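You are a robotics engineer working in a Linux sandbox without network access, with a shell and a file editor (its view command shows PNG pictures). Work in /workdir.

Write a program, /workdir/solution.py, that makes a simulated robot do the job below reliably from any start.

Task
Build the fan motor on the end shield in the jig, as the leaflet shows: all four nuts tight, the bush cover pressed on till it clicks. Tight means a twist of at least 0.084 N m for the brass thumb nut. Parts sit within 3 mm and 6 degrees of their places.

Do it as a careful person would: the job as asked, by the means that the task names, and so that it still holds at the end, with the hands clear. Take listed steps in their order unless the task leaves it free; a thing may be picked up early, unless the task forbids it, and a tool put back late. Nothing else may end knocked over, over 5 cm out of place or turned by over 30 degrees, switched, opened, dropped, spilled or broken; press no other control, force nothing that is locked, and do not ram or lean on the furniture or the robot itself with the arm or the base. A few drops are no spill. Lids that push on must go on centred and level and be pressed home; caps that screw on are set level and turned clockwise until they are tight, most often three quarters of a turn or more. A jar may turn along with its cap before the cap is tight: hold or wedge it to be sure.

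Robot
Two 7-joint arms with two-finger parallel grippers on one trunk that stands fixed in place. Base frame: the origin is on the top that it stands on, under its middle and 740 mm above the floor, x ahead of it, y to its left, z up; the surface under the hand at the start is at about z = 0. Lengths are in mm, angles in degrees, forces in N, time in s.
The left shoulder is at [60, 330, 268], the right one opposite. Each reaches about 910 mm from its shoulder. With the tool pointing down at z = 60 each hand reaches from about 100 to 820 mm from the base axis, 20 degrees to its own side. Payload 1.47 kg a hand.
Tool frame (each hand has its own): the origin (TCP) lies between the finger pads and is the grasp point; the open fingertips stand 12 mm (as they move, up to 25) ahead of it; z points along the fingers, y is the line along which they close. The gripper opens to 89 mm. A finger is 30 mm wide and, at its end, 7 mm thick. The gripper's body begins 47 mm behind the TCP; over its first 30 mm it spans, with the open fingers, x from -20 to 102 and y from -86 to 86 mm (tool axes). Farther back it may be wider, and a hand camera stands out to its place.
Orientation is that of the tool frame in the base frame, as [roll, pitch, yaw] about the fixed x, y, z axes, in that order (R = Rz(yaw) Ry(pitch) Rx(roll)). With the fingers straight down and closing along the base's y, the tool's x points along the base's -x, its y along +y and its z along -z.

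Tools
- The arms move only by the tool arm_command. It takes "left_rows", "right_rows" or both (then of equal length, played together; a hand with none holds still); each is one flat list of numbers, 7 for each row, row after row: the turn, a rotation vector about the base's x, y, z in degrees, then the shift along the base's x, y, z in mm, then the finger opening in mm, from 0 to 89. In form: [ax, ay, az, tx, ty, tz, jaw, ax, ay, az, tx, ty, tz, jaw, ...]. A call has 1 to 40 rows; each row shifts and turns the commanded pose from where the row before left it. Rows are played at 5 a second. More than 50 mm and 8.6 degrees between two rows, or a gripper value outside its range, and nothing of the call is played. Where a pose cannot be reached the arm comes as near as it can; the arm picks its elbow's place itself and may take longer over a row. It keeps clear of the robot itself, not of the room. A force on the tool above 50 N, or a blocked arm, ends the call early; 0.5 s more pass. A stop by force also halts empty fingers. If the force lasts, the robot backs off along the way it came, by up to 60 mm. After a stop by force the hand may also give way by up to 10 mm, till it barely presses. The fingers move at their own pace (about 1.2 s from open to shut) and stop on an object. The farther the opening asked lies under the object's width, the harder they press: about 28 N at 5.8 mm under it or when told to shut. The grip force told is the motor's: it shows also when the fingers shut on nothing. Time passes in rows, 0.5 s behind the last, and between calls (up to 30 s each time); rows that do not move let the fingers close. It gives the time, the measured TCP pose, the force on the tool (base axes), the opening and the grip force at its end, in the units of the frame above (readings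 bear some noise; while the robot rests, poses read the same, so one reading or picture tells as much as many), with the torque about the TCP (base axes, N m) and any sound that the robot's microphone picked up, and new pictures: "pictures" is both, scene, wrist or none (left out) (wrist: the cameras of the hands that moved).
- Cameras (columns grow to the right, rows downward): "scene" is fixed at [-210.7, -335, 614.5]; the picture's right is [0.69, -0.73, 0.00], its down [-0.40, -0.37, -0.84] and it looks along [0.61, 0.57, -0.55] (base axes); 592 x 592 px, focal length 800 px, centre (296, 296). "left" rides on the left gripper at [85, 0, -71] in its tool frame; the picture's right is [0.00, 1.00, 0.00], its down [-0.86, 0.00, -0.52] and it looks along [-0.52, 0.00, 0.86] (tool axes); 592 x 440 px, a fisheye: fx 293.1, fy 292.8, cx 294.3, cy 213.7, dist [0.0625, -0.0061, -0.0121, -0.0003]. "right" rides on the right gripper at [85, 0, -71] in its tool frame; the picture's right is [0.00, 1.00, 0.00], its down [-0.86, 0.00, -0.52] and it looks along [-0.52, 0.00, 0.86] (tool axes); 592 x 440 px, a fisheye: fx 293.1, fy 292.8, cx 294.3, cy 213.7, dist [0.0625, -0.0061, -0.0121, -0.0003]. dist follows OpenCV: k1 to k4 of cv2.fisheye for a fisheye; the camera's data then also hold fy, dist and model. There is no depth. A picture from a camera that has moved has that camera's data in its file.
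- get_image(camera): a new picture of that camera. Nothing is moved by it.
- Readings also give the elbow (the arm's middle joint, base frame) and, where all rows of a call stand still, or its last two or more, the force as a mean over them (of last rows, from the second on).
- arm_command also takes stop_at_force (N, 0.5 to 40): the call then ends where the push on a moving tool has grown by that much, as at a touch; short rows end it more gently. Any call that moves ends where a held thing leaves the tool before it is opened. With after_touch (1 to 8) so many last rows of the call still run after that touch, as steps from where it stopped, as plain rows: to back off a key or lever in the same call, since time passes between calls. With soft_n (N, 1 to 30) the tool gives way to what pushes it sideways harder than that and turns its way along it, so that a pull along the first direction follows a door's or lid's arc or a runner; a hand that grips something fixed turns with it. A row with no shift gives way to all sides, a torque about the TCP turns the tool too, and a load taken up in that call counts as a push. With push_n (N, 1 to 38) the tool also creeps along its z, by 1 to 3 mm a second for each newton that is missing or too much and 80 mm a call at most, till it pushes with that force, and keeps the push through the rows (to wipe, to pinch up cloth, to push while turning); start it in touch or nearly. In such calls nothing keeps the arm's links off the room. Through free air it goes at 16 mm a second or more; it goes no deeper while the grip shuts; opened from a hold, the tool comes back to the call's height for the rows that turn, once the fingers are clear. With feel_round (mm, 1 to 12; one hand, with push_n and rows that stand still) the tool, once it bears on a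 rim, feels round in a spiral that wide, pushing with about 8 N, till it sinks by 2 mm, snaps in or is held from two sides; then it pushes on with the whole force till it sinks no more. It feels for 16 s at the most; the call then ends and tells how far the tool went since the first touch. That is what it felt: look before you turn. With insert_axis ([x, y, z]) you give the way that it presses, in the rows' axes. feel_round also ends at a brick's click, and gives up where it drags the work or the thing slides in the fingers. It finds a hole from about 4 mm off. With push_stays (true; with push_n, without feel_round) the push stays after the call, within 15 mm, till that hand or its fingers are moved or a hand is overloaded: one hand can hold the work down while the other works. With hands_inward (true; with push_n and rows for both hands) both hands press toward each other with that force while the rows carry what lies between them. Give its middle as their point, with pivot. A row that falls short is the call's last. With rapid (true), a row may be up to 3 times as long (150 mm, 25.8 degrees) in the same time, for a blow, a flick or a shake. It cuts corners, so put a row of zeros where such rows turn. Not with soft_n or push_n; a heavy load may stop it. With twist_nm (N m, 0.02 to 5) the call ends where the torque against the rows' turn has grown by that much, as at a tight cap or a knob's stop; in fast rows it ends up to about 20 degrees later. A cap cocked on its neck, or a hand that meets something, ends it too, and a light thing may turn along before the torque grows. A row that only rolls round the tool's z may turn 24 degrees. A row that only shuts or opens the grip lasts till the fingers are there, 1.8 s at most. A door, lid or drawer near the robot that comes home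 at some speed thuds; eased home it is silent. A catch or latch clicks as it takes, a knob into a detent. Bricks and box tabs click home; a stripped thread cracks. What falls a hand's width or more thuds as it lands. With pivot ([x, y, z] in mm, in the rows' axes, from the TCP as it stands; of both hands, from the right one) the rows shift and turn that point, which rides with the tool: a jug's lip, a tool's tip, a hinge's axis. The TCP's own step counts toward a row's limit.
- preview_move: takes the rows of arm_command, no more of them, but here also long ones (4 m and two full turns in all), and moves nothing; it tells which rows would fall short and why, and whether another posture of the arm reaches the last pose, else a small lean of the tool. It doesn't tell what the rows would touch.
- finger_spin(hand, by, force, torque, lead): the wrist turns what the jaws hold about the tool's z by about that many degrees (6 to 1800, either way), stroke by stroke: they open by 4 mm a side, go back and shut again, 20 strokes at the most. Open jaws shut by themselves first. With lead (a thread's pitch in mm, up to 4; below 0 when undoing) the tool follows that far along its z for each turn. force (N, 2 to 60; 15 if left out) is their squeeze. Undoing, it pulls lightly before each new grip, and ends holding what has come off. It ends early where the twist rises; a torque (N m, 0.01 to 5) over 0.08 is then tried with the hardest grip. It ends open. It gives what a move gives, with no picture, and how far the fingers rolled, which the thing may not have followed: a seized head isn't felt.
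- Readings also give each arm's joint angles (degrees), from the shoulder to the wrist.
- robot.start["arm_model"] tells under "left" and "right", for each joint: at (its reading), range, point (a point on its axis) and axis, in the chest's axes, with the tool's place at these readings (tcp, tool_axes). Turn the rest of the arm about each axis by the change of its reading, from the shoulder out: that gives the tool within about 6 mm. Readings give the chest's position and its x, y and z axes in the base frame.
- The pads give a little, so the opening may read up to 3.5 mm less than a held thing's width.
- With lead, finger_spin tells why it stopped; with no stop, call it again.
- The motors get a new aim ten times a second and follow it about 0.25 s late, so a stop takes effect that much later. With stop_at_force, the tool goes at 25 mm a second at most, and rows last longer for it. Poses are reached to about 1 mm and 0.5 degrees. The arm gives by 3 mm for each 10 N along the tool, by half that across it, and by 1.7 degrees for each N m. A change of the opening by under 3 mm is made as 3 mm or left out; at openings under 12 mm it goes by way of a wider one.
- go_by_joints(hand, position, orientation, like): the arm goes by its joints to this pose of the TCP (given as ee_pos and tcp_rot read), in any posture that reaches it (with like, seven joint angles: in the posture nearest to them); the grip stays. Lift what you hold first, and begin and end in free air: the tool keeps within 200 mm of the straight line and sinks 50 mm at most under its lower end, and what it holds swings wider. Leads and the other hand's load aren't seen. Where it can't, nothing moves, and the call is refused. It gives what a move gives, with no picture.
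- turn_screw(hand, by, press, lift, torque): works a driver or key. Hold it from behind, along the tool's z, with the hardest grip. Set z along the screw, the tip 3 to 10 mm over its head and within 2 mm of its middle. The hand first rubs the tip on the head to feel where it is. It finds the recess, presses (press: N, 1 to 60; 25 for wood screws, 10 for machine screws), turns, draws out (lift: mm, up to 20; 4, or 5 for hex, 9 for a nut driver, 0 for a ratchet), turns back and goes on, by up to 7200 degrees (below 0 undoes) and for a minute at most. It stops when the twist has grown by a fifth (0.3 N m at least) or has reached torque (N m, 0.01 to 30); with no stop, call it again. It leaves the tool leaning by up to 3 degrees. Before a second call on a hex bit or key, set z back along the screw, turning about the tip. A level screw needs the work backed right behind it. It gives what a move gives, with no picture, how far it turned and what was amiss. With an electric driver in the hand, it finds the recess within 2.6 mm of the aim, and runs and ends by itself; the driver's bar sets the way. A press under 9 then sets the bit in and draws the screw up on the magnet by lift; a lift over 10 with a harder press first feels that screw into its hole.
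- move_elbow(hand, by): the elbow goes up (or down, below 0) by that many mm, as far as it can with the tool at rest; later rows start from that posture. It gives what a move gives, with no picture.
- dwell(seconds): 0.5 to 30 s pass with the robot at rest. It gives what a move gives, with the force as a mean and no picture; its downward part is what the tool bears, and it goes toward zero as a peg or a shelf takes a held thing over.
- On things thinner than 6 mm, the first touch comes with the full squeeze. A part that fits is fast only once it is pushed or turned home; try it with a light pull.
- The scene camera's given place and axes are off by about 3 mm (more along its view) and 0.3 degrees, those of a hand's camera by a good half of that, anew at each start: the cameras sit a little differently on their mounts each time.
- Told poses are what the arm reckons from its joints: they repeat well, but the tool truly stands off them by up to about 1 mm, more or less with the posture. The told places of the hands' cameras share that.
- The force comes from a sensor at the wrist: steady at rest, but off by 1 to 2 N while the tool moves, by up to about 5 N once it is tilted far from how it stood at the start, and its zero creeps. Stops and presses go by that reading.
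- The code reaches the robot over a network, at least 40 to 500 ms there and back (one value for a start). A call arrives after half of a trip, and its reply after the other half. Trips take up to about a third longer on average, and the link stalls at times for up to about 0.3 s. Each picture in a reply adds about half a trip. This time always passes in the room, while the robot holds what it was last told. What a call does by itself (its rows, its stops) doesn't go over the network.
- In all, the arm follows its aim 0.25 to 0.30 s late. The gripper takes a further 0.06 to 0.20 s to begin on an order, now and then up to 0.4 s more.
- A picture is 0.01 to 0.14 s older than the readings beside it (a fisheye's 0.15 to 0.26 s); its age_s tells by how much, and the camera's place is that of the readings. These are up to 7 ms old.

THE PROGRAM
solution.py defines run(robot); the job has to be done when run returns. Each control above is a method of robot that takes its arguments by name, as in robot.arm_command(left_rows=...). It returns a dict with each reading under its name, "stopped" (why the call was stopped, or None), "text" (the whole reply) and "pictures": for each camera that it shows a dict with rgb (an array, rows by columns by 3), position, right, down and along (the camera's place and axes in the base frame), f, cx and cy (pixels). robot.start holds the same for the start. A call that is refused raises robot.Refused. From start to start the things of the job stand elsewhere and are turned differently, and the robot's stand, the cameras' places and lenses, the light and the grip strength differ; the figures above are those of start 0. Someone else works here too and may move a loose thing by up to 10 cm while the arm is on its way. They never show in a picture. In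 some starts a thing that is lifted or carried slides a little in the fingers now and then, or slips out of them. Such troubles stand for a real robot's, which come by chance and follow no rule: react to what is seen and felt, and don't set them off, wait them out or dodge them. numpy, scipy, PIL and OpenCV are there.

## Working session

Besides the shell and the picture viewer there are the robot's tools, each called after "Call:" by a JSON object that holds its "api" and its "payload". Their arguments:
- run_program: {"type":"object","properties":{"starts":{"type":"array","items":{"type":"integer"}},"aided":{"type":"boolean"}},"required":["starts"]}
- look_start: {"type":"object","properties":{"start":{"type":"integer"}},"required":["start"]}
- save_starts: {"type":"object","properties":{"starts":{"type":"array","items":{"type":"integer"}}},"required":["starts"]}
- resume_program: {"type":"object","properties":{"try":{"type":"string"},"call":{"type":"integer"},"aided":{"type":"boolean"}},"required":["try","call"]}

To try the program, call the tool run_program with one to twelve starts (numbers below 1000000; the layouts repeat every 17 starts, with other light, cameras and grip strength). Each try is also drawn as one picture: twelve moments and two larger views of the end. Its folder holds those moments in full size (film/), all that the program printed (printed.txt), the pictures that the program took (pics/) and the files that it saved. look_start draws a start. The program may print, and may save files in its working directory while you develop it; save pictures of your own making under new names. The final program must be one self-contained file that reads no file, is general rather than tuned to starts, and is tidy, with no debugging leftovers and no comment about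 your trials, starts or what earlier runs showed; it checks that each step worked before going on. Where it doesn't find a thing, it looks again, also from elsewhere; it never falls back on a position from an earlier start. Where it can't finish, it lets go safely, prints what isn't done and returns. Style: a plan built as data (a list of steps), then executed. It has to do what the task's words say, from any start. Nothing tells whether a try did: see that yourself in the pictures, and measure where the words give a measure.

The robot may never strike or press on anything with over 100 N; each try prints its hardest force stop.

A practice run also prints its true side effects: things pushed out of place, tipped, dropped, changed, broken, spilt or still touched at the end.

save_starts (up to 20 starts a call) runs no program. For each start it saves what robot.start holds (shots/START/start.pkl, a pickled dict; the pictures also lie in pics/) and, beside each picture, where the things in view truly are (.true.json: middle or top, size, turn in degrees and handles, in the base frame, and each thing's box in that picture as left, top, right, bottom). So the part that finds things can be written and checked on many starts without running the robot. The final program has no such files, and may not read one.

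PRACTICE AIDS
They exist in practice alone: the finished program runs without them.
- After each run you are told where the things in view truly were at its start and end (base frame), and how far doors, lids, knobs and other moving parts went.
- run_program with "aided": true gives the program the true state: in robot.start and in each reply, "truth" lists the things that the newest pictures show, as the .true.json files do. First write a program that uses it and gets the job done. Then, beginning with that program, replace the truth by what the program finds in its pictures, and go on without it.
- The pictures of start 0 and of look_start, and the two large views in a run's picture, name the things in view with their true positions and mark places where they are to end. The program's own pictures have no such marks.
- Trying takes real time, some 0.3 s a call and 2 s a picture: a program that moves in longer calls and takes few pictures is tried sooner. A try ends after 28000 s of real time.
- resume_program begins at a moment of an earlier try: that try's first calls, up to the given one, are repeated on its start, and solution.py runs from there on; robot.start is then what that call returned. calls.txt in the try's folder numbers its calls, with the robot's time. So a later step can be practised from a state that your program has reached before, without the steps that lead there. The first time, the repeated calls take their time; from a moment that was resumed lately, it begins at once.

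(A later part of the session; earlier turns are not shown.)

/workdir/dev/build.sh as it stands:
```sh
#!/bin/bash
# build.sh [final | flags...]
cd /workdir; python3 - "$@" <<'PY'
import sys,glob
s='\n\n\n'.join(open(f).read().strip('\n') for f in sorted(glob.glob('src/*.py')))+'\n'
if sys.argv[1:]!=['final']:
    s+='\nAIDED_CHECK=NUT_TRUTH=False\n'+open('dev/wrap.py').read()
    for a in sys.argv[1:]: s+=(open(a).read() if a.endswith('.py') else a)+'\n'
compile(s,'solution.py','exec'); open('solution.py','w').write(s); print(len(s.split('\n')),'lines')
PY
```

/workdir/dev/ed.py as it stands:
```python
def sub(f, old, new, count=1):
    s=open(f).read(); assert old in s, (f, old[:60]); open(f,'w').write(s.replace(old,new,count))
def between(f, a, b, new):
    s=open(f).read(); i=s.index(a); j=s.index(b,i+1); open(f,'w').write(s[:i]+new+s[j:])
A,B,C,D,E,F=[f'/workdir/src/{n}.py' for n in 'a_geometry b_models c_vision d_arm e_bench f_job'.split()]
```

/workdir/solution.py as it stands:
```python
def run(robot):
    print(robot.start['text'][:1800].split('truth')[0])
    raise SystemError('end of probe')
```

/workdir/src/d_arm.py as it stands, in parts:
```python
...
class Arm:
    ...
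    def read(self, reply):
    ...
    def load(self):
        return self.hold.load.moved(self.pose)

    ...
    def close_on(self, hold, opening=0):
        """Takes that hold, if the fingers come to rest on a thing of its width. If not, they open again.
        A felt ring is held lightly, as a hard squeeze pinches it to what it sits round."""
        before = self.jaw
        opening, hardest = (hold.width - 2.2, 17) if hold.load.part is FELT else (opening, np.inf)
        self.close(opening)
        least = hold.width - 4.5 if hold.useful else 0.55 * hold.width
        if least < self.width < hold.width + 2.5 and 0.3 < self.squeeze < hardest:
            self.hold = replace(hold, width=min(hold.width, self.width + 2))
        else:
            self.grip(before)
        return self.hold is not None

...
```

Call:
{"api": "resume_program", "payload": {"try": "034_start700", "call": 114}}

```text
start 700: the program crashed; ended at 173 s after 0 calls; force stops 0; side effects: none; picture: runs/044_start700/film.png
truly, at the start (base frame, mm): bronze bush middle [418.0, 159.0, 7.0], turned -42.0 degrees; felt oil ring middle [370.0, 489.0, 23.0], turned -97.0 degrees; bronze bush middle [175.0, 231.0, 7.0], turned -97.0 degrees; felt oil ring middle [370.0, 434.0, 23.0], turned -90.0 degrees; wound stator middle [462.0, 530.0, 21.0], turned 55.0 degrees; cage rotor middle [310.0, 473.0, 50.0], turned 69.0 degrees; blue spacer middle [416.0, 230.0, 6.0], turned -9.0 degrees; red fibre washer middle [370.0, 379.0, 22.0], turned -90.0 degrees; front end shield middle [238.0, 379.0, 13.0], turned -115.0 degrees; white shaft collar middle [259.0, 80.0, 8.0], turned 109.0 degrees; box capacitor middle [253.0, 33.0, 16.0], turned 31.0 degrees; brass thumb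 nut middle [393.0, 318.0, 7.0], turned -94.0 degrees; brass thumb nut middle [303.0, 86.0, 7.0], turned -172.0 degrees; brass thumb nut middle [102.0, 183.0, 7.0], turned -143.0 degrees; brass thumb nut middle [387.0, 67.0, 7.0], turned -97.0 degrees; black bush cover middle [396.0, -84.0, 8.0], turned 48.0 degrees
truly, at the end (base frame, mm): bronze bush middle [418.0, 159.0, 7.0], turned -42.0 degrees; felt oil ring middle [370.0, 489.0, 23.0], turned -97.0 degrees; bronze bush middle [175.0, 231.0, 7.0], turned -97.0 degrees; felt oil ring middle [370.0, 434.0, 23.0], turned -90.0 degrees; wound stator middle [462.0, 530.0, 21.0], turned 55.0 degrees; cage rotor middle [310.0, 473.0, 50.0], turned 69.0 degrees; blue spacer middle [416.0, 230.0, 6.0], turned -9.0 degrees; red fibre washer middle [370.0, 379.0, 22.0], turned -90.0 degrees; front end shield middle [238.0, 379.0, 13.0], turned -115.0 degrees; white shaft collar middle [259.0, 80.0, 8.0], turned 109.0 degrees; box capacitor middle [296.0, 215.0, 40.0], turned 90.0 degrees; brass thumb nut middle [393.0, 318.0, 7.0], turned -94.0 degrees; brass thumb nut middle [303.0, 86.0, 7.0], turned -172.0 degrees; brass thumb nut middle [102.0, 183.0, 7.0], turned -143.0 degrees; brass thumb nut middle [387.0, 67.0, 7.0], turned -97.0 degrees; black bush cover middle [396.0, -84.0, 8.0], turned 48.0 degrees
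clock: 172.6
left_ee_pos: [174.0, 232.5, 68.1]
left_tcp_rot: [180.0, 10.0, -44.8]
left_contact_force: [0.1, -0.2, -0.4]
left_moment: [0.04, 0.02, 0.01]
left_width: 27.6
left_finger_force: 0.1
left_joint angles: [26.2, -50.9, 23.4, 181.1, 19.9, 59.4, -16.9]
left_elbow: [-126.0, 398.0, 489.9]
left hand out of reach, approached as far as the arm can: row 1 (row 1: the arm would meet the robot's body; short by 4.0 mm and 0.0 degrees)
right_ee_pos: [285.0, -460.3, 340.2]
right_tcp_rot: [-179.9, 0.0, -30.0]
right_contact_force: [0.2, -0.3, -0.1]
right_moment: [0.04, 0.04, 0.0]
right_width: 20.7
right_finger_force: 0.0
right_joint angles: [-29.1, -42.8, -0.6, 134.3, -0.3, 88.5, 0.4]
right_elbow: [-80.0, -251.9, 518.9]
left joints allow a turn about the tool's z of: [150.0, 0.0]
chest position: [0.1, 0.1, 267.8]
chest axes: [[1.0, 0.0, 0.0], [0.0, 1.0, 0.0], [0.0, 0.0, 1.0]]
Traceback (most recent call last):
  File "solution.py", line 3, in run
    raise SystemError('end of probe')
SystemError: end of probe
```

```bash
cd /workdir; python3 - <<'E'
exec(open('/workdir/dev/ed.py').read())
sub(D,'''        A felt ring is held lightly, as a hard squeeze pinches it to what it sits round."""
        before = self.jaw
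        opening, hardest = (hold.width - 2.2, 17) if hold.load.part is FELT else (opening, np.inf)
''','''        A felt ring's rim is held lightly, as a hard squeeze pinches it to what it sits round."""
        before = self.jaw
        by_rim = hold.load.part is FELT and hold.width > 2 * FELT.height
        opening, hardest = (hold.width - 2.2, 17) if by_rim else (opening, np.inf)
''')
E
dev/build.sh; awk 'length>120' src/*.py; cd dev; timeout 500 python3 dry.py 9 7 | cut -c1-600
```

```text
1750 lines
L9 homes 45 -59 | felt  l SHIFT [-6, 371, 44, 36, 0]>[-26, 290, 26, 0, 0] | stato l SHIFT [-65, 182, 35, 18, -10]>[-66, 283, 35, 0, -10] | rotor l SHIFT [-8, 328, 35, -29, 0]>[-31, 268, 35, -115, 0] | rotor l use [-32, 266, 31, -114, -20]>[8, 472, 31, -62, 70] | cpu 11 rows 990 hops 139
L7 homes 59 -45 | front l SHIFT [-24, 170, 32, 14, -10]>[46, 293, 32, 0, -10] | nut l SHIFT [-75, 563, 29, 86, -10]>[-74, 528, 29, 45, -10] | cover l SHIFT [-56, 173, 32, 6, -10]>[-66, 283, 32, 0, -10] | cpu 8 rows 919 hops 139
```

Call:
{"api": "run_program", "payload": {"starts": [704,705,706,707,708,709,710,711,712,713,714,715]}}

```text
start 704: the program ran to its end; ended at 1724 s after 768 calls; force stops 0; side effects: none; picture: runs/045_start704/film.png
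truly, at the start (base frame, mm): bronze bush middle [246.0, 417.0, 7.0], turned 166.0 degrees; felt oil ring middle [420.0, 439.0, 23.0], turned -90.0 degrees; bronze bush middle [268.0, 9.0, 7.0], turned 23.0 degrees; felt oil ring middle [420.0, 384.0, 23.0], turned -90.0 degrees; wound stator middle [427.0, 62.0, 21.0], turned -81.0 degrees; cage rotor middle [289.0, 375.0, 50.0], turned 83.0 degrees; blue spacer middle [438.0, 536.0, 6.0], turned 16.0 degrees; red fibre washer middle [420.0, 329.0, 22.0], turned -90.0 degrees; front end shield middle [203.0, 264.0, 13.0], turned -100.0 degrees; white shaft collar middle [317.0, -34.0, 8.0], turned 126.0 degrees; box capacitor middle [370.0, -11.0, 16.0], turned -77.0 degrees; brass thumb nut middle [400.0, 203.0, 7.0], turned 30.0 degrees; brass thumb nut middle [199.0, -216.0, 7.0], turned 101.0 degrees; brass thumb nut middle [537.0, -90.0, 7.0], turned -115.0 degrees; brass thumb nut middle [217.0, 37.0, 7.0], turned -149.0 degrees; black bush cover middle [155.0, 189.0, 8.0], turned 25.0 degrees
truly, at the end (base frame, mm): wound stator middle [300.0, 164.0, 52.0], turned -90.0 degrees; cage rotor middle [300.0, 163.0, 76.0], turned 68.0 degrees; front end shield middle [300.0, 164.0, 76.0], turned -90.0 degrees; white shaft collar middle [300.0, 164.0, 109.0], turned -175.0 degrees; box capacitor middle [347.0, 164.0, 40.0], turned -90.0 degrees; brass thumb nut middle [323.0, 187.0, 92.0], turned 137.0 degrees; brass thumb nut middle [323.0, 141.0, 92.0], turned 84.0 degrees; brass thumb nut middle [277.0, 187.0, 92.0], turned -71.0 degrees; brass thumb nut middle [277.0, 141.0, 92.0], turned -29.0 degrees; black bush cover middle [300.0, 164.0, 92.0], turned -34.0 degrees
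Trying again: the nut has slipped.
Trying again: the left arm was stopped: stopped (left hand): the held thing left the tool; the commanded pose is now the measured one.

start 705: the program ran to its end; ended at 1720 s after 754 calls; force stops 0; side effects: none; picture: runs/045_start705/film.png
truly, at the start (base frame, mm): bronze bush middle [565.0, 163.0, 7.0], turned 138.0 degrees; felt oil ring middle [607.0, 297.0, 23.0], turned -135.0 degrees; bronze bush middle [476.0, 264.0, 7.0], turned -154.0 degrees; felt oil ring middle [568.0, 258.0, 23.0], turned -135.0 degrees; wound stator middle [309.0, 362.0, 21.0], turned -53.0 degrees; cage rotor middle [416.0, 99.0, 50.0], turned -107.0 degrees; blue spacer middle [535.0, 299.0, 6.0], turned -13.0 degrees; red fibre washer middle [530.0, 219.0, 22.0], turned -135.0 degrees; front end shield middle [161.0, 270.0, 13.0], turned -78.0 degrees; white shaft collar middle [306.0, -152.0, 8.0], turned -108.0 degrees; box capacitor middle [254.0, 9.0, 16.0], turned -161.0 degrees; brass thumb nut middle [272.0, 278.0, 7.0], turned -178.0 degrees; brass thumb nut middle [418.0, 5.0, 7.0], turned -69.0 degrees; brass thumb nut middle [316.0, -64.0, 7.0], turned 110.0 degrees; brass thumb nut middle [202.0, 15.0, 7.0], turned 79.0 degrees; black bush cover middle [94.0, 85.0, 8.0], turned -5.0 degrees
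truly, at the end (base frame, mm): wound stator middle [328.0, 187.0, 52.0], turned -135.0 degrees; cage rotor middle [329.0, 187.0, 76.0], turned -120.0 degrees; front end shield middle [328.0, 187.0, 76.0], turned -135.0 degrees; white shaft collar middle [328.0, 187.0, 109.0], turned -108.0 degrees; box capacitor middle [361.0, 155.0, 40.0], turned -135.0 degrees; brass thumb nut middle [296.0, 187.0, 92.0], turned 65.0 degrees; brass thumb nut middle [361.0, 187.0, 92.0], turned -45.0 degrees; brass thumb nut middle [328.0, 155.0, 92.0], turned 31.0 degrees; brass thumb nut middle [328.0, 220.0, 92.0], turned 40.0 degrees; black bush cover middle [328.0, 187.0, 92.0], turned -5.0 degrees; fan motor leaflet middle [570.0, -37.0, 133.0], turned -134.0 degrees
Trying again: the left arm does not get there.
Trying again: the bush has slipped.

start 706: the program ran to its end; ended at 727 s after 490 calls; force stops 0; side effects: none; picture: runs/045_start706/film.png
truly, at the start (base frame, mm): bronze bush middle [202.0, 56.0, 7.0], turned 166.0 degrees; felt oil ring middle [420.0, 339.0, 23.0], turned -90.0 degrees; bronze bush middle [355.0, 173.0, 7.0], turned -159.0 degrees; felt oil ring middle [421.0, 284.0, 23.0], turned -71.0 degrees; wound stator middle [134.0, 167.0, 21.0], turned 43.0 degrees; cage rotor middle [404.0, 268.0, 15.0], turned 53.0 degrees; blue spacer middle [459.0, 311.0, 6.0], turned 149.0 degrees; red fibre washer middle [420.0, 229.0, 22.0], turned -90.0 degrees; front end shield middle [213.0, -58.0, 13.0], turned -96.0 degrees; white shaft collar middle [455.0, -303.0, 8.0], turned 147.0 degrees; box capacitor middle [439.0, 61.0, 16.0], turned 21.0 degrees; brass thumb nut middle [345.0, -131.0, 7.0], turned -3.0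 degrees; brass thumb nut middle [457.0, -45.0, 7.0], turned 23.0 degrees; brass thumb nut middle [411.0, 107.0, 7.0], turned 11.0 degrees; brass thumb nut middle [398.0, -151.0, 7.0], turned -12.0 degrees; black bush cover middle [386.0, -246.0, 8.0], turned -145.0 degrees
truly, at the end (base frame, mm): bronze bush middle [202.0, 56.0, 7.0], turned 166.0 degrees; felt oil ring middle [420.0, 339.0, 23.0], turned -90.0 degrees; bronze bush middle [355.0, 173.0, 7.0], turned -159.0 degrees; felt oil ring middle [421.0, 284.0, 23.0], turned -71.0 degrees; wound stator middle [134.0, 167.0, 21.0], turned 43.0 degrees; cage rotor middle [404.0, 268.0, 15.0], turned 53.0 degrees; blue spacer middle [459.0, 311.0, 6.0], turned 149.0 degrees; red fibre washer middle [420.0, 229.0, 22.0], turned -90.0 degrees; front end shield middle [213.0, -58.0, 13.0], turned -96.0 degrees; white shaft collar middle [455.0, -303.0, 8.0], turned 147.0 degrees; box capacitor middle [404.0, 41.0, 8.0], turned 21.0 degrees; brass thumb nut middle [345.0, -131.0, 7.0], turned -3.0 degrees; brass thumb nut middle [457.0, -45.0, 7.0], turned 23.0 degrees; brass thumb nut middle [411.0, 107.0, 7.0], turned 11.0 degrees; brass thumb nut middle [398.0, -151.0, 7.0], turned -12.0 degrees; black bush cover middle [386.0, -246.0, 8.0], turned -145.0 degrees
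Trying again: the capacitor has slipped.
Trying again: the fingers did not close on the capacitor.
Trying again: the fingers did not close on the capacitor.
Trying again: the fingers did not close on the capacitor.
Trying again: the fingers did not close on the capacitor.
Trying again: the fingers did not close on the capacitor.
Trying again: the fingers did not close on the capacitor.
Trying again: the fingers did not close on the capacitor.
Stopped: the fingers did not close on the capacitor. Not fitted: capacitor, bush, felt ring, stator, rotor, spacer, washer, front shield, nut, nut, nut, nut, bush, felt ring, cover, collar.

start 707: the program ran to its end; ended at 2110 s after 918 calls; force stops 0; side effects: none; picture: runs/045_start707/film.png
truly, at the start (base frame, mm): bronze bush middle [258.0, 213.0, 7.0], turned 141.0 degrees; felt oil ring middle [370.0, 389.0, 23.0], turned -90.0 degrees; bronze bush middle [425.0, 495.0, 7.0], turned 166.0 degrees; felt oil ring middle [370.0, 334.0, 23.0], turned -90.0 degrees; wound stator middle [302.0, 289.0, 21.0], turned 6.0 degrees; cage rotor middle [406.0, 71.0, 15.0], turned -88.0 degrees; blue spacer middle [156.0, 164.0, 6.0], turned 138.0 degrees; red fibre washer middle [370.0, 279.0, 22.0], turned -90.0 degrees; front end shield middle [194.0, -53.0, 13.0], turned -34.0 degrees; white shaft collar middle [112.0, 151.0, 8.0], turned -64.0 degrees; box capacitor middle [271.0, -23.0, 16.0], turned 17.0 degrees; brass thumb nut middle [314.0, -41.0, 7.0], turned -113.0 degrees; brass thumb nut middle [67.0, 105.0, 7.0], turned -117.0 degrees; brass thumb nut middle [357.0, 120.0, 7.0], turned -170.0 degrees; brass thumb nut middle [433.0, -17.0, 7.0], turned 124.0 degrees; black bush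 cover middle [384.0, -170.0, 8.0], turned -140.0 degrees
truly, at the end (base frame, mm): wound stator middle [250.0, 114.0, 52.0], turned 0.0 degrees; cage rotor middle [250.0, 115.0, 76.0], turned -32.0 degrees; blue spacer middle [249.0, 115.0, 70.0], turned 105.0 degrees; front end shield middle [250.0, 115.0, 76.0], turned -90.0 degrees; white shaft collar middle [249.0, 115.0, 109.0], turned -36.0 degrees; box capacitor middle [296.0, 115.0, 40.0], turned 90.0 degrees; brass thumb nut middle [227.0, 91.0, 92.0], turned -23.0 degrees; brass thumb nut middle [273.0, 138.0, 92.0], turned -15.0 degrees; brass thumb nut middle [273.0, 92.0, 92.0], turned -105.0 degrees; brass thumb nut middle [227.0, 137.0, 92.0], turned -132.0 degrees; black bush cover middle [250.0, 115.0, 92.0], turned -75.0 degrees
Trying again: the rotor has slipped.
Trying again: the spacer has slipped.
Taking it anew: the front shield has slipped.
Trying again: the nut has slipped.
Trying again: the cover has slipped.

start 708: the program ran to its end; ended at 1933 s after 814 calls; force stops 0; side effects: none; picture: runs/045_start708/film.png
truly, at the start (base frame, mm): bronze bush middle [422.0, 437.0, 7.0], turned -122.0 degrees; felt oil ring middle [607.0, 296.0, 23.0], turned -135.0 degrees; bronze bush middle [467.0, 262.0, 7.0], turned 128.0 degrees; felt oil ring middle [569.0, 257.0, 23.0], turned -135.0 degrees; wound stator middle [364.0, 394.0, 21.0], turned -122.0 degrees; cage rotor middle [307.0, 329.0, 50.0], turned 155.0 degrees; blue spacer middle [277.0, 94.0, 6.0], turned -139.0 degrees; red fibre washer middle [530.0, 218.0, 22.0], turned -135.0 degrees; front end shield middle [245.0, -11.0, 13.0], turned -89.0 degrees; white shaft collar middle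 [200.0, -79.0, 8.0], turned -126.0 degrees; box capacitor middle [108.0, 46.0, 16.0], turned 52.0 degrees; brass thumb nut middle [376.0, 60.0, 7.0], turned -73.0 degrees; brass thumb nut middle [283.0, 53.0, 7.0], turned -169.0 degrees; brass thumb nut middle [436.0, 206.0, 7.0], turned 58.0 degrees; brass thumb nut middle [114.0, -95.0, 7.0], turned 122.0 degrees; black bush cover middle [185.0, 204.0, 8.0], turned 23.0 degrees
truly, at the end (base frame, mm): wound stator middle [329.0, 186.0, 52.0], turned 135.0 degrees; cage rotor middle [329.0, 187.0, 76.0], turned 110.0 degrees; front end shield middle [328.0, 187.0, 76.0], turned -46.0 degrees; white shaft collar middle [329.0, 186.0, 109.0], turned -88.0 degrees; box capacitor middle [362.0, 154.0, 40.0], turned 45.0 degrees; brass thumb nut middle [361.0, 187.0, 92.0], turned -30.0 degrees; brass thumb nut middle [296.0, 187.0, 92.0], turned 42.0 degrees; brass thumb nut middle [329.0, 219.0, 92.0], turned 51.0 degrees; brass thumb nut middle [329.0, 154.0, 92.0], turned -117.0 degrees; black bush cover middle [328.0, 187.0, 92.0], turned 26.0 degrees; fan motor leaflet middle [538.0, -55.0, 133.0], turned -133.0 degrees
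Trying again: the fingers did not close on the front shield.
Trying again: the fingers met something at the nut.
Trying again: the nut has slipped.
Taking it anew: the felt ring does not lie flat.

start 709: the program ran to its end; ended at 1818 s after 766 calls; force stops 0; side effects: none; picture: runs/045_start709/film.png
truly, at the start (base frame, mm): bronze bush middle [190.0, 250.0, 7.0], turned 83.0 degrees; felt oil ring middle [420.0, 339.0, 23.0], turned -90.0 degrees; bronze bush middle [369.0, 177.0, 7.0], turned 144.0 degrees; felt oil ring middle [420.0, 284.0, 23.0], turned -90.0 degrees; wound stator middle [194.0, 388.0, 21.0], turned 149.0 degrees; cage rotor middle [436.0, 63.0, 50.0], turned -82.0 degrees; blue spacer middle [310.0, 409.0, 6.0], turned -161.0 degrees; red fibre washer middle [420.0, 229.0, 22.0], turned -90.0 degrees; front end shield middle [185.0, 79.0, 13.0], turned -63.0 degrees; white shaft collar middle [458.0, -114.0, 8.0], turned 62.0 degrees; box capacitor middle [266.0, 234.0, 16.0], turned 142.0 degrees; brass thumb nut middle [293.0, -55.0, 7.0], turned 27.0 degrees; brass thumb nut middle [416.0, 129.0, 7.0], turned -5.0 degrees; brass thumb nut middle [485.0, -45.0, 7.0], turned -40.0 degrees; brass thumb nut middle [387.0, -201.0, 7.0], turned -165.0 degrees; black bush cover middle [251.0, -114.0, 8.0], turned 92.0 degrees
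truly, at the end (base frame, mm): wound stator middle [300.0, 64.0, 52.0], turned 90.0 degrees; cage rotor middle [300.0, 64.0, 76.0], turned -128.0 degrees; front end shield middle [300.0, 65.0, 76.0], turned 0.0 degrees; white shaft collar middle [299.0, 64.0, 109.0], turned 175.0 degrees; box capacitor middle [346.0, 65.0, 40.0], turned 90.0 degrees; brass thumb nut middle [276.0, 42.0, 92.0], turned 25.0 degrees; brass thumb nut middle [276.0, 88.0, 92.0], turned -72.0 degrees; brass thumb nut middle [322.0, 88.0, 92.0], turned -33.0 degrees; brass thumb nut middle [322.0, 42.0, 92.0], turned -53.0 degrees; black bush cover middle [300.0, 65.0, 92.0], turned 63.0 degrees
Trying again: the nut has slipped.
Trying again: the collar has slipped.

start 710: the program ran to its end; ended at 2305 s after 866 calls; force stops 0; side effects: none; picture: runs/045_start710/film.png
truly, at the start (base frame, mm): bronze bush middle [266.0, -133.0, 7.0], turned -35.0 degrees; felt oil ring middle [369.0, 289.0, 23.0], turned -97.0 degrees; bronze bush middle [100.0, 256.0, 7.0], turned 40.0 degrees; felt oil ring middle [370.0, 234.0, 23.0], turned -90.0 degrees; wound stator middle [503.0, 302.0, 21.0], turned -174.0 degrees; cage rotor middle [217.0, 346.0, 50.0], turned -96.0 degrees; blue spacer middle [309.0, 180.0, 6.0], turned 159.0 degrees; red fibre washer middle [370.0, 179.0, 22.0], turned -90.0 degrees; front end shield middle [228.0, 181.0, 13.0], turned -114.0 degrees; white shaft collar middle [358.0, 4.0, 8.0], turned -91.0 degrees; box capacitor middle [212.0, -164.0, 16.0], turned -52.0 degrees; brass thumb nut middle [83.0, 177.0, 7.0], turned -58.0 degrees; brass thumb nut middle [281.0, -278.0, 7.0], turned -30.0 degrees; brass thumb nut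 middle [306.0, -203.0, 7.0], turned 135.0 degrees; brass thumb nut middle [220.0, 115.0, 7.0], turned 70.0 degrees; black bush cover middle [379.0, -361.0, 8.0], turned 72.0 degrees
truly, at the end (base frame, mm): felt oil ring middle [250.0, 15.0, 92.0], turned 165.0 degrees; bronze bush middle [250.0, 15.0, 91.0], turned 174.0 degrees; wound stator middle [250.0, 15.0, 52.0], turned 179.0 degrees; cage rotor middle [250.0, 15.0, 76.0], turned -180.0 degrees; front end shield middle [250.0, 15.0, 76.0], turned -90.0 degrees; white shaft collar middle [250.0, 15.0, 109.0], turned -17.0 degrees; box capacitor middle [296.0, 14.0, 40.0], turned -90.0 degrees; brass thumb nut middle [227.0, 37.0, 92.0], turned -4.0 degrees; brass thumb nut middle [273.0, -9.0, 92.0], turned -21.0 degrees; brass thumb nut middle [273.0, 37.0, 92.0], turned -27.0 degrees; brass thumb nut middle [227.0, -9.0, 92.0], turned -49.0 degrees; black bush cover middle [250.0, 15.0, 92.0], turned 163.0 degrees
Trying again: the front shield does not go down into its seat.
Trying again: the nut has slipped.

start 711: the program ran to its end; ended at 1657 s after 701 calls; force stops 0; side effects: none; picture: runs/045_start711/film.png
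truly, at the start (base frame, mm): bronze bush middle [364.0, 326.0, 7.0], turned -151.0 degrees; felt oil ring middle [607.0, 297.0, 23.0], turned -135.0 degrees; bronze bush middle [419.0, 100.0, 7.0], turned 74.0 degrees; felt oil ring middle [568.0, 258.0, 23.0], turned -135.0 degrees; wound stator middle [211.0, 104.0, 21.0], turned -100.0 degrees; cage rotor middle [471.0, 419.0, 50.0], turned 71.0 degrees; blue spacer middle [419.0, 287.0, 6.0], turned 16.0 degrees; red fibre washer middle [530.0, 219.0, 22.0], turned -135.0 degrees; front end shield middle [164.0, -39.0, 13.0], turned 64.0 degrees; white shaft collar middle [311.0, 67.0, 8.0], turned 118.0 degrees; box capacitor middle [224.0, -138.0, 16.0], turned -79.0 degrees; brass thumb nut middle [206.0, 197.0, 7.0], turned 99.0 degrees; brass thumb nut middle [266.0, 355.0, 7.0], turned 101.0 degrees; brass thumb nut middle [304.0, -53.0, 7.0], turned -43.0 degrees; brass thumb nut middle [75.0, -26.0, 7.0], turned 88.0 degrees; black bush cover middle [130.0, 64.0, 8.0], turned 107.0 degrees
truly, at the end (base frame, mm): wound stator middle [329.0, 188.0, 52.0], turned -45.0 degrees; cage rotor middle [328.0, 188.0, 76.0], turned 11.0 degrees; front end shield middle [328.0, 187.0, 76.0], turned 135.0 degrees; white shaft collar middle [328.0, 187.0, 109.0], turned -169.0 degrees; box capacitor middle [361.0, 155.0, 40.0], turned 46.0 degrees; brass thumb nut middle [296.0, 187.0, 92.0], turned 87.0 degrees; brass thumb nut middle [361.0, 188.0, 92.0], turned 77.0 degrees; brass thumb nut middle [328.0, 220.0, 92.0], turned -43.0 degrees; brass thumb nut middle [328.0, 155.0, 92.0], turned 3.0 degrees; black bush cover middle [328.0, 187.0, 92.0], turned 92.0 degrees; fan motor leaflet middle [548.0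, -20.0, 133.0], turned -133.0 degrees

start 712: the program ran to its end; ended at 1817 s after 748 calls; force stops 0; side effects: none; picture: runs/045_start712/film.png
truly, at the start (base frame, mm): bronze bush middle [427.0, 383.0, 7.0], turned 66.0 degrees; felt oil ring middle [370.0, 589.0, 23.0], turned -90.0 degrees; bronze bush middle [157.0, 246.0, 7.0], turned -152.0 degrees; felt oil ring middle [370.0, 534.0, 23.0], turned -90.0 degrees; wound stator middle [28.0, 498.0, 21.0], turned 166.0 degrees; cage rotor middle [106.0, 502.0, 50.0], turned -50.0 degrees; blue spacer middle [403.0, 338.0, 6.0], turned -21.0 degrees; red fibre washer middle [370.0, 479.0, 22.0], turned -90.0 degrees; front end shield middle [181.0, -26.0, 13.0], turned -74.0 degrees; white shaft collar middle [327.0, 135.0, 8.0], turned 162.0 degrees; box capacitor middle [383.0, 77.0, 16.0], turned 141.0 degrees; brass thumb nut middle [162.0, 153.0, 7.0], turned 173.0 degrees; brass thumb nut middle [422.0, 2.0, 7.0], turned -46.0 degrees; brass thumb nut middle [221.0, 440.0, 7.0], turned -19.0 degrees; brass thumb nut middle [288.0, -29.0, 7.0], turned 63.0 degrees; black bush cover middle [270.0, 165.0, 8.0], turned 66.0 degrees
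truly, at the end (base frame, mm): wound stator middle [251.0, 314.0, 52.0], turned 0.0 degrees; cage rotor middle [251.0, 314.0, 76.0], turned -125.0 degrees; front end shield middle [251.0, 314.0, 76.0], turned 0.0 degrees; white shaft collar middle [251.0, 315.0, 109.0], turned -167.0 degrees; box capacitor middle [297.0, 314.0, 40.0], turned 90.0 degrees; brass thumb nut middle [227.0, 291.0, 92.0], turned 16.0 degrees; brass thumb nut middle [273.0, 291.0, 92.0], turned -176.0 degrees; brass thumb nut middle [273.0, 337.0, 92.0], turned 89.0 degrees; brass thumb nut middle [227.0, 337.0, 92.0], turned -107.0 degrees; black bush cover middle [251.0, 314.0, 92.0], turned 110.0 degrees; parts bin middle [530.0, -430.0, 63.0], turned -88.0 degrees; rear end shield middle [264.0, 314.0, 58.0], turned -90.0 degrees

start 713: the program ran to its end; ended at 1765 s after 736 calls; force stops 0; side effects: none; picture: runs/045_start713/film.png
truly, at the start (base frame, mm): bronze bush middle [182.0, 219.0, 7.0], turned 94.0 degrees; felt oil ring middle [420.0, 439.0, 23.0], turned -90.0 degrees; bronze bush middle [466.0, 83.0, 7.0], turned -78.0 degrees; felt oil ring middle [420.0, 384.0, 23.0], turned -90.0 degrees; wound stator middle [458.0, 226.0, 21.0], turned -16.0 degrees; cage rotor middle [232.0, 473.0, 50.0], turned 38.0 degrees; blue spacer middle [104.0, 212.0, 6.0], turned -78.0 degrees; red fibre washer middle [420.0, 329.0, 22.0], turned -90.0 degrees; front end shield middle [233.0, 321.0, 13.0], turned -21.0 degrees; white shaft collar middle [243.0, -6.0, 8.0], turned -98.0 degrees; box capacitor middle [356.0, 17.0, 16.0], turned -70.0 degrees; brass thumb nut middle [397.0, -28.0, 7.0], turned 28.0 degrees; brass thumb nut middle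 [217.0, 59.0, 7.0], turned 28.0 degrees; brass thumb nut middle [282.0, 54.0, 7.0], turned 116.0 degrees; brass thumb nut middle [125.0, 65.0, 7.0], turned -16.0 degrees; black bush cover middle [254.0, -205.0, 8.0], turned 73.0 degrees
truly, at the end (base frame, mm): wound stator middle [300.0, 163.0, 52.0], turned 180.0 degrees; cage rotor middle [300.0, 163.0, 76.0], turned -7.0 degrees; front end shield middle [300.0, 163.0, 76.0], turned 0.0 degrees; white shaft collar middle [301.0, 163.0, 109.0], turned -38.0 degrees; box capacitor middle [346.0, 163.0, 40.0], turned -90.0 degrees; brass thumb nut middle [323.0, 140.0, 92.0], turned -126.0 degrees; brass thumb nut middle [323.0, 186.0, 92.0], turned -89.0 degrees; brass thumb nut middle [277.0, 140.0, 92.0], turned -94.0 degrees; brass thumb nut middle [277.0, 186.0, 92.0], turned -30.0 degrees; black bush cover middle [300.0, 163.0, 92.0], turned 149.0 degrees

start 714: the program ran to its end; ended at 1674 s after 742 calls; force stops 0; side effects: none; picture: runs/045_start714/film.png
truly, at the start (base frame, mm): bronze bush middle [481.0, 313.0, 7.0], turned 42.0 degrees; felt oil ring middle [420.0, 539.0, 23.0], turned -90.0 degrees; bronze bush middle [218.0, 439.0, 7.0], turned -13.0 degrees; felt oil ring middle [420.0, 484.0, 23.0], turned -90.0 degrees; wound stator middle [295.0, 611.0, 21.0], turned -144.0 degrees; cage rotor middle [201.0, 354.0, 50.0], turned -20.0 degrees; blue spacer middle [472.0, 206.0, 6.0], turned 69.0 degrees; red fibre washer middle [420.0, 429.0, 22.0], turned -90.0 degrees; front end shield middle [356.0, 47.0, 13.0], turned 53.0 degrees; white shaft collar middle [365.0, 139.0, 8.0], turned 116.0 degrees; box capacitor middle [362.0, 429.0, 16.0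], turned -116.0 degrees; brass thumb nut middle [435.0, -57.0, 7.0], turned 103.0 degrees; brass thumb nut middle [231.0, -35.0, 7.0], turned 96.0 degrees; brass thumb nut middle [286.0, 140.0, 7.0], turned 2.0 degrees; brass thumb nut middle [83.0, 137.0, 7.0], turned -33.0 degrees; black bush cover middle [174.0, 169.0, 8.0], turned -139.0 degrees
truly, at the end (base frame, mm): wound stator middle [299.0, 265.0, 52.0], turned 180.0 degrees; cage rotor middle [300.0, 264.0, 76.0], turned -18.0 degrees; front end shield middle [300.0, 264.0, 76.0], turned 89.0 degrees; white shaft collar middle [300.0, 265.0, 109.0], turned 143.0 degrees; box capacitor middle [346.0, 265.0, 40.0], turned 90.0 degrees; brass thumb nut middle [322.0, 241.0, 92.0], turned -133.0 degrees; brass thumb nut middle [276.0, 287.0, 92.0], turned 119.0 degrees; brass thumb nut middle [276.0, 241.0, 92.0], turned -11.0 degrees; brass thumb nut middle [322.0, 287.0, 92.0], turned 11.0 degrees; black bush cover middle [300.0, 264.0, 92.0], turned -47.0 degrees; parts bin middle [580.0, -480.0, 63.0], turned -88.0 degrees; rear end shield middle [313.0, 265.0, 58.0], turned -90.0 degrees
Trying again: the left arm does not get there.

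start 715: the program ran to its end; ended at 1909 s after 813 calls; force stops 0; side effects: none; picture: runs/045_start715/film.png
truly, at the start (base frame, mm): bronze bush middle [259.0, -176.0, 7.0], turned 9.0 degrees; felt oil ring middle [370.0, 289.0, 23.0], turned -90.0 degrees; bronze bush middle [225.0, -99.0, 7.0], turned 45.0 degrees; felt oil ring middle [370.0, 234.0, 23.0], turned -90.0 degrees; wound stator middle [278.0, 166.0, 21.0], turned -69.0 degrees; cage rotor middle [109.0, 252.0, 50.0], turned -158.0 degrees; blue spacer middle [431.0, 240.0, 6.0], turned -87.0 degrees; red fibre washer middle [370.0, 179.0, 22.0], turned -90.0 degrees; front end shield middle [131.0, 88.0, 13.0], turned 136.0 degrees; white shaft collar middle [398.0, -253.0, 8.0], turned -118.0 degrees; box capacitor middle [385.0, 29.0, 16.0], turned -172.0 degrees; brass thumb nut middle [233.0, -334.0, 7.0], turned 111.0 degrees; brass thumb nut middle [408.0, 91.0, 7.0], turned -76.0 degrees; brass thumb nut middle [315.0, -213.0, 7.0], turned -156.0 degrees; brass thumb nut middle [355.0, 90.0, 7.0], turned -79.0 degrees; black bush cover middle [191.0, -152.0, 8.0], turned -108.0 degrees
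truly, at the end (base frame, mm): bronze bush middle [250.0, 14.0, 91.0], turned 45.0 degrees; felt oil ring middle [250.0, 14.0, 92.0], turned 136.0 degrees; wound stator middle [249.0, 14.0, 52.0], turned -90.0 degrees; cage rotor middle [250.0, 14.0, 76.0], turned -101.0 degrees; front end shield middle [250.0, 14.0, 76.0], turned 180.0 degrees; white shaft collar middle [250.0, 14.0, 109.0], turned -43.0 degrees; box capacitor middle [296.0, 13.0, 40.0], turned 90.0 degrees; brass thumb nut middle [273.0, -9.0, 92.0], turned -54.0 degrees; brass thumb nut middle [273.0, 37.0, 92.0], turned -27.0 degrees; brass thumb nut middle [227.0, 37.0, 92.0], turned -4.0 degrees; brass thumb nut middle [227.0, -9.0, 92.0], turned -38.0 degrees; black bush cover middle [250.0, 14.0, 92.0], turned -153.0 degrees
```

```bash
cd /workdir; cp solution.py dev/solution_045_dev.py; rm -rf dev/src_045; cp -r src dev/src_045; grep -v "go_by_joints" runs/045_start706/log.txt | sed -n '/STEP 0/,$p' | head -90 | cut -c1-250; cat dev/t43.py
```

```text
STEP 0 capacitor call 61 t 84 real 236
  . 67 118s l 1r j27 [243.7 513.8 339.9] F [-0.2  0.   0.4] w 26.8 0.1 e-1/4
  . 72 125s l 2r j27 picture=wrist [438.8  60.1  86.4] F [-0.2  0.   0.4] w 26.8 0.0 e1/0
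 INSPECT capacitor@[438.9  60.5  15.5] ax[0.0, 0.0, 1.0] yaw110 -> capacitor@[439.4  60.5  15.5] ax[0.0, 0.0, 1.0] yaw111 score 0.77 
 TAKE l use capacitor@[439.4  60.5  15.5] ax[0.0, 0.0, 1.0] yaw111 [ -35.  465.   40. -124.   -0.] > [-43. 391.  64. -47.   0.]
  . 74 130s l 1r j27 [439.2  60.3  86.2] F [-0.8  0.   0.6] w 26.8 0.1 e0/0
  . 75 133s l 12r j27 stop_at=5 [439.4  60.   40. ] F [0.  0.  0.1] w 26.8 0.1 e1/1
  . 76 135s l 1r j0 [439.5  60.   40.1] F [ 0.  -0.2  0.4] w 14.8 27.9 e1/1
  . 77 136s l 3r j0 [439.4  60.   40.1] F [-0.2 -0.2  0.4] w 14.8 27.3 e1/1
  . 78 138s l 6r j0 [438.9  60.5  86.9] F [0.  0.3 0. ] w 14.8 27.5 e2/1
 TROUBLE fit the capacitor has slipped
STEP 0 capacitor call 80 t 140 real 290
  . 82 142s l 1r j88 [397.1  66.9 123.5] F [0.1 0.  0.3] w 87.6 0.1 e1/-0
  . 86 146s l 2r j88 [340.  154.8 279.6] F [0.3 0.1 0.3] w 87.6 0.1 e-5/19
  . 87 147s l 2r j88 picture=wrist [340.2 154.9 279.7] F [0.1 0.1 0. ] w 87.6 0.1 e-5/19
  . 90 149s l 2r j88 [340.5 155.2 279.9] F [-0.2 -0.1  0. ] w 87.6 0.0 e0/-2
  . 92 154s l 2r j88 [312.3 118.  279.6] F [-1.   0.1  0.1] w 87.6 0.1 e8/-28
  . 93 155s l 2r j88 picture=wrist [312.8 118.  280.1] F [-0.3  0.5  0.4] w 87.6 0.2 e8/-28
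  . 96 156s l 2r j88 [312.8 118.3 279.9] F [-0.2  0.3  0.6] w 87.6 0.0 e2/-6
  . 98 160s l 2r j88 [373.9 228.1 280.2] F [-0.6  0.3  0.5] w 87.6 0.1 e0/-2
  . 99 161s l 2r j88 picture=wrist [374.  228.  280.3] F [-0.4  0.2  0.3] w 87.6 0.1 e0/-2
  . 102 163s l 2r j88 [373.9 228.  280.2] F [-0.2  0.2  0.2] w 87.6 0.1 e0/-2
  . 104 166s l 2r j88 [253.1  63.  280.3] F [-0.5  0.   0.8] w 87.6 0.1 e1/-6
  . 105 167s l 2r j88 picture=wrist [253.4  63.1 280.3] F [0.3 0.4 0.2] w 87.6 0.0 e1/-6
  . 107 168s l 2r j88 [253.2  63.3 280.5] F [-0.4  0.6  0.1] w 87.6 0.1 e2/-5
  . 114 178s r 2r j88 [ 312.  -118.2  280. ] F [-0.6 -0.2  0. ] w 88.8 0.0 e8/28
  . 115 179s r 2r j88 picture=wrist [ 311.9 -118.1  280. ] F [-0.6 -0.3  0. ] w 88.8 0.0 e8/28
  . 117 182s r 2r j88 [ 311.5 -118.5  280.3] F [-0.1 -0.1 -0.1] w 88.8 0.1 e2/8
  . 122 188s l 1r j38 [243.7 514.1 339.8] F [ 0.4  0.  -0.3] w 38.4 0.1 e-1/5
  . 127 196s l 2r j38 picture=wrist [410.   29.3  70.1] F [-0.1  0.1 -0.2] w 38.4 0.1 e3/3
 INSPECT capacitor@[408.9  31.8   7.5] ax[-0.25, 0.97, 0.0] yaw105 -> capacitor@[410.4  26.1   7.5] ax[0.26, -0.97, 0.0] yaw-75 score 0.72 
  . 131 206s l 2r j38 picture=wrist [409.6  28.6  70.2] F [0.  0.2 0.1] w 38.4 0.0 e0/1
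 INSPECT capacitor@[410.4  26.1   7.5] ax[0.26, -0.97, 0.0] yaw-75 -> capacitor@[409.8  25.9   7.5] ax[0.26, -0.96, 0.0] yaw-75 score 0.70 
 TAKE l SHIFT capacitor@[409.8  25.9   7.5] ax[0.26, -0.96, 0.0] yaw-75 [-41. 461.  27.  56.   0.] > [-51. 520.  27.   1.   0.]
  . 133 213s l 11r j38 stop_at=5 [408.6  28.5  27.2] F [-0.2 -0.4  0.1] w 38.4 0.1 e1/1
  . 134 214s l 1r j0 [408.6  28.5  27.4] F [-0.5 -0.2  0.5] w 30.8 27.3 e1/1
  . 135 216s l 3r j0 [408.6  28.5  27.4] F [-0.4 -0.5  0.4] w 30.8 28.4 e1/1
  . 136 217s l 1r j38 [408.6  28.5  27.3] F [-0.3 -0.5  0.2] w 38.0 0.0 e1/1
  . 137 219s l 6r j38 [408.4  28.5  69.9] F [ 0.   0.1 -0.1] w 38.0 0.0 e1/1
 TROUBLE fit the fingers did not close on the capacitor
STEP 0 capacitor call 137 t 219 real 397
  . 138 220s l 1r j88 [408.4  28.4  69.7] F [-0.1  0.  -0.3] w 87.6 0.1 e1/1
  . 142 224s l 2r j88 [312.6 117.5 280.6] F [-0.3 -0.1 -0.1] w 87.6 0.1 e8/-28
  . 143 226s l 2r j88 picture=wrist [312.8 117.7 280.4] F [-0.2  0.2  0.1] w 87.6 0.0 e8/-28
  . 145 227s l 2r j88 [313.  117.6 281. ] F [ 0.3 -0.6  0. ] w 87.6 0.0 e2/-7
  . 147 232s l 2r j88 [339.6 154.9 279.4] F [-0.3  0.1 -0.3] w 87.6 0.1 e-6/20
  . 148 233s l 2r j88 picture=wrist [340.  154.6 280.1] F [ 0.1 -0.2  0. ] w 87.6 0.0 e-6/20
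  . 150 234s l 2r j88 [340.7 154.6 280.4] F [ 0.  -0.3  0.3] w 87.6 0.0 e0/-0
  . 152 238s l 2r j88 [253.6  63.2 280. ] F [-0.2  0.   0.1] w 87.6 0.0 e1/-6
  . 153 239s l 2r j88 picture=wrist [253.5  63.  279.9] F [-0.1 -0.2  0.4] w 87.6 0.1 e1/-6
  . 155 240s l 2r j88 [254.4  62.8 280.3] F [0.  0.2 0.1] w 87.6 0.0 e2/-4
  . 161 249s r 2r j88 [ 312.5 -119.   279.6] F [-0.4  0.  -0.1] w 88.8 0.1 e8/27
  . 162 250s r 2r j88 picture=wrist [ 312.5 -118.8  279.9] F [-0.4 -0.1  0. ] w 88.8 0.0 e8/27
  . 164 253s r 2r j88 [ 312.2 -118.8  280.1] F [-0.2 -0.1  0. ] w 88.8 0.1 e2/6
  . 167 259s l 1r j38 [243.9 513.9 339.6] F [0.3 0.1 0.1] w 38.0 0.0 e-1/6
  . 172 266s l 2r j38 picture=wrist [409.3  31.5  70. ] F [0.1 0.3 0.1] w 38.0 0.0 e-2/-2
 INSPECT capacitor@[408.5  34.1   7.5] ax[-0.28, 0.96, 0.0] yaw106 -> capacitor@[408.1  33.1   7.5] ax[-0.26, 0.97, 0.0] yaw105 score 0.61 
 TAKE l SHIFT capacitor@[408.1  33.1   7.5] ax[-0.26, 0.97, 0.0] yaw105 [ -41.  460.   27. -124.   -0.] > [-51. 520.  27.   1.   0.]
  . 174 271s l 1r j38 [408.2  31.1  69.9] F [-0.1  0.4 -0.2] w 38.0 0.0 e-2/-3
  . 175 273s l 11r j38 stop_at=5 [408.8  30.8  27.1] F [-0.1 -0.1 -0.1] w 38.0 0.0 e-1/-2
  . 176 275s l 1r j0 [408.8  30.7  27.2] F [-0.3 -0.1  0.1] w 30.8 28.3 e-1/-2
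  . 177 276s l 3r j0 [408.8  30.7  27.2] F [-0.3 -0.2  0.4] w 30.8 27.7 e-1/-2
  . 178 278s l 1r j38 [408.8  30.7  27.1] F [-0.1 -0.2 -0.1] w 38.0 0.0 e-1/-2
  . 179 280s l 6r j38 [408.3  31.   69.9] F [-0.1 -0.2 -0.7] w 38.0 0.1 e-1/-1
 TROUBLE fit the fingers did not close on the capacitor
STEP 0 capacitor call 179 t 280 real 468
  . 181 282s l 1r j88 [408.3  31.   69.5] F [ 0.1 -0.1 -0.7] w 88.4 0.2 e-1/-1
  . 185 288s l 2r j88 [313.  118.  279.9] F [-0.2  0.2 -0.1] w 88.4 0.0 e8/-27
  . 186 290s l 2r j88 picture=wrist [313.  117.8 280.1] F [ 0.  -0.2 -0.2] w 88.4 0.1 e8/-27
  . 189 291s l 2r j88 [313.3 117.5 280.7] F [-0.2 -0.2 -0.3] w 88.4 0.1 e2/-7
  . 191 296s l 2r j88 [339.8 154.9 279.6] F [-0.4  0.  -0.4] w 88.4 0.0 e-6/20
  . 192 297s l 2r j88 picture=wrist [340.3 154.9 279.7] F [-0.1  0.2 -0.1] w 88.4 0.0 e-6/20
  . 195 299s l 2r j88 [340.5 154.9 279.6] F [-0.3 -0.3 -0.3] w 88.4 0.1 e0/-1
  . 197 302s l 2r j88 [253.8  63.1 280.2] F [0.1 0.3 0. ] w 88.4 0.0 e1/-4
  . 198 303s l 2r j88 picture=wrist [253.9  63.1 280.2] F [0.1 0.2 0.1] w 88.4 0.1 e1/-4
  . 200 305s l 2r j88 [254.2  63.1 280.7] F [-0.3 -0.3  0. ] w 88.4 0.1 e2/-5
  . 207 315s r 2r j88 [ 312.6 -118.9  279.9] F [-0.6  0.   0. ] w 88.8 0.0 e8/27
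  . 208 316s r 2r j88 picture=wrist [ 312.5 -118.6  279.9] F [-0.5 -0.1  0. ] w 88.8 0.0 e8/27
  . 210 318s r 2r j88 [ 312.5 -119.2  280.1] F [-0.3  0.1 -0.2] w 88.8 0.0 e2/5
  . 215 325s l 1r j38 [243.9 514.1 340.3] F [ 0.1 -0.2 -0.2] w 38.4 0.0 e-1/5
  . 220 333s l 2r j38 picture=wrist [408.3  33.6  70. ] F [ 0.   0.4 -0.2] w 38.4 0.0 e-2/-2
 INSPECT capacitor@[407.8  35.6   7.5] ax[-0.27, 0.96, 0.0] yaw106 -> capacitor@[409.   30.7   7.5] ax[0.27, -0.96, 0.0] yaw-74 score 0.66 
  . 224 344s l 2r j38 picture=wrist [408.6  33.   70.3] F [ 0.1  0.  -0.2] w 38.4 0.0 e-0/-1
 INSPECT capacitor@[409.   30.7   7.5] ax[0.27, -0.96, 0.0] yaw-74 -> capacitor@[408.5  29.8   7.5] ax[0.27, -0.96, 0.0] yaw-74 score 0.71 
 TAKE l SHIFT capacitor@[408.5  29.8   7.5] ax[0.27, -0.96, 0.0] yaw-74 [-41. 458.  27.  56.  -0.] > [-51. 520.  27.   1.   0.]
  . 226 351s l 11r j38 stop_at=5 [406.7  31.9  27.4] F [0.2 0.2 0.1] w 38.4 0.0 e-0/-1
  . 227 353s l 1r j0 [406.7  32.1  27.3] F [-0.2  0.2  0.3] w 30.8 27.7 e-0/-1
  . 228 354s l 3r j0 [406.7  32.1  27.3] F [-0.3 -0.1  0. ] w 30.8 27.8 e-0/-1
  . 229 356s l 1r j38 [406.7  32.1  27.2] F [-0.3  0.1 -0.1] w 38.0 0.1 e-0/-1
  . 230 358s l 6r j38 [407.3  32.2  69.4] F [-0.3  0.1 -0.2] w 38.0 0.2 e-0/-0
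import sys,glob,os,cv2,json,numpy as np
sys.path.insert(0,'/workdir/dev'); from viz import sheet
J={680:(301,264),681:(250,14),682:(300,64),683:(251,214),684:(329,186),685:(329,186),686:(200,64),687:(300,164),688:(328,187),689:(300,65),690:(250,115),691:(328,186)}
def near(s):
    out=[]
    for n,f in sorted((int(os.path.basename(f).split('_')[0]),f) for f in glob.glob(f'/workdir/runs/030_start{s}/pics/*.png') if 'scene' not in f):
        c=json.load(open(f[:-3]+'json')); p=np.array(c['position']); R=np.array([c['right'],c['down'],c['along']])
        tcp=p+R.T@np.array([0,36.3,104.9])
        if n<90 or np.hypot(*(tcp[:2]-J[s]))>62 or tcp[2]<120: continue
        out.append((n,f,c,p,R))
    return out
def crop(s,e,z,half=34):
    n,f,c,p,R=e; q=R@(np.array([*J[s],z])-p); th=np.arctan2(np.hypot(*q[:2]),q[2]); td=th*(1+.0625*th**2-.0061*th**4-.0121*th**6)
    u=np.array([c['cx'],c['cy']])+c['f']*td*q[:2]/np.hypot(*q[:2]); h=half*c['f']/np.linalg.norm(q); k=85/h
    im=cv2.warpAffine(cv2.imread(f)[...,::-1].copy(),np.array([[k,0,85-k*u[0]],[0,k,85-k*u[1]]]),(170,170),flags=cv2.INTER_CUBIC)
    return f'{s}:{n}',(255*(im/255.)**.7).astype(np.uint8)
items=[]
for s in range(680,691):
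    es=near(s); print(s,len(es),[e[0] for e in es])
    items+=[crop(s,es[i],z) for i,z in ((3,33),(6,75),(7,78),(-3,89),(-2,92),(-1,98))]
sheet(items[:36],'/workdir/dev/a.png',6); sheet(items[36:],'/workdir/dev/b.png',6)
```

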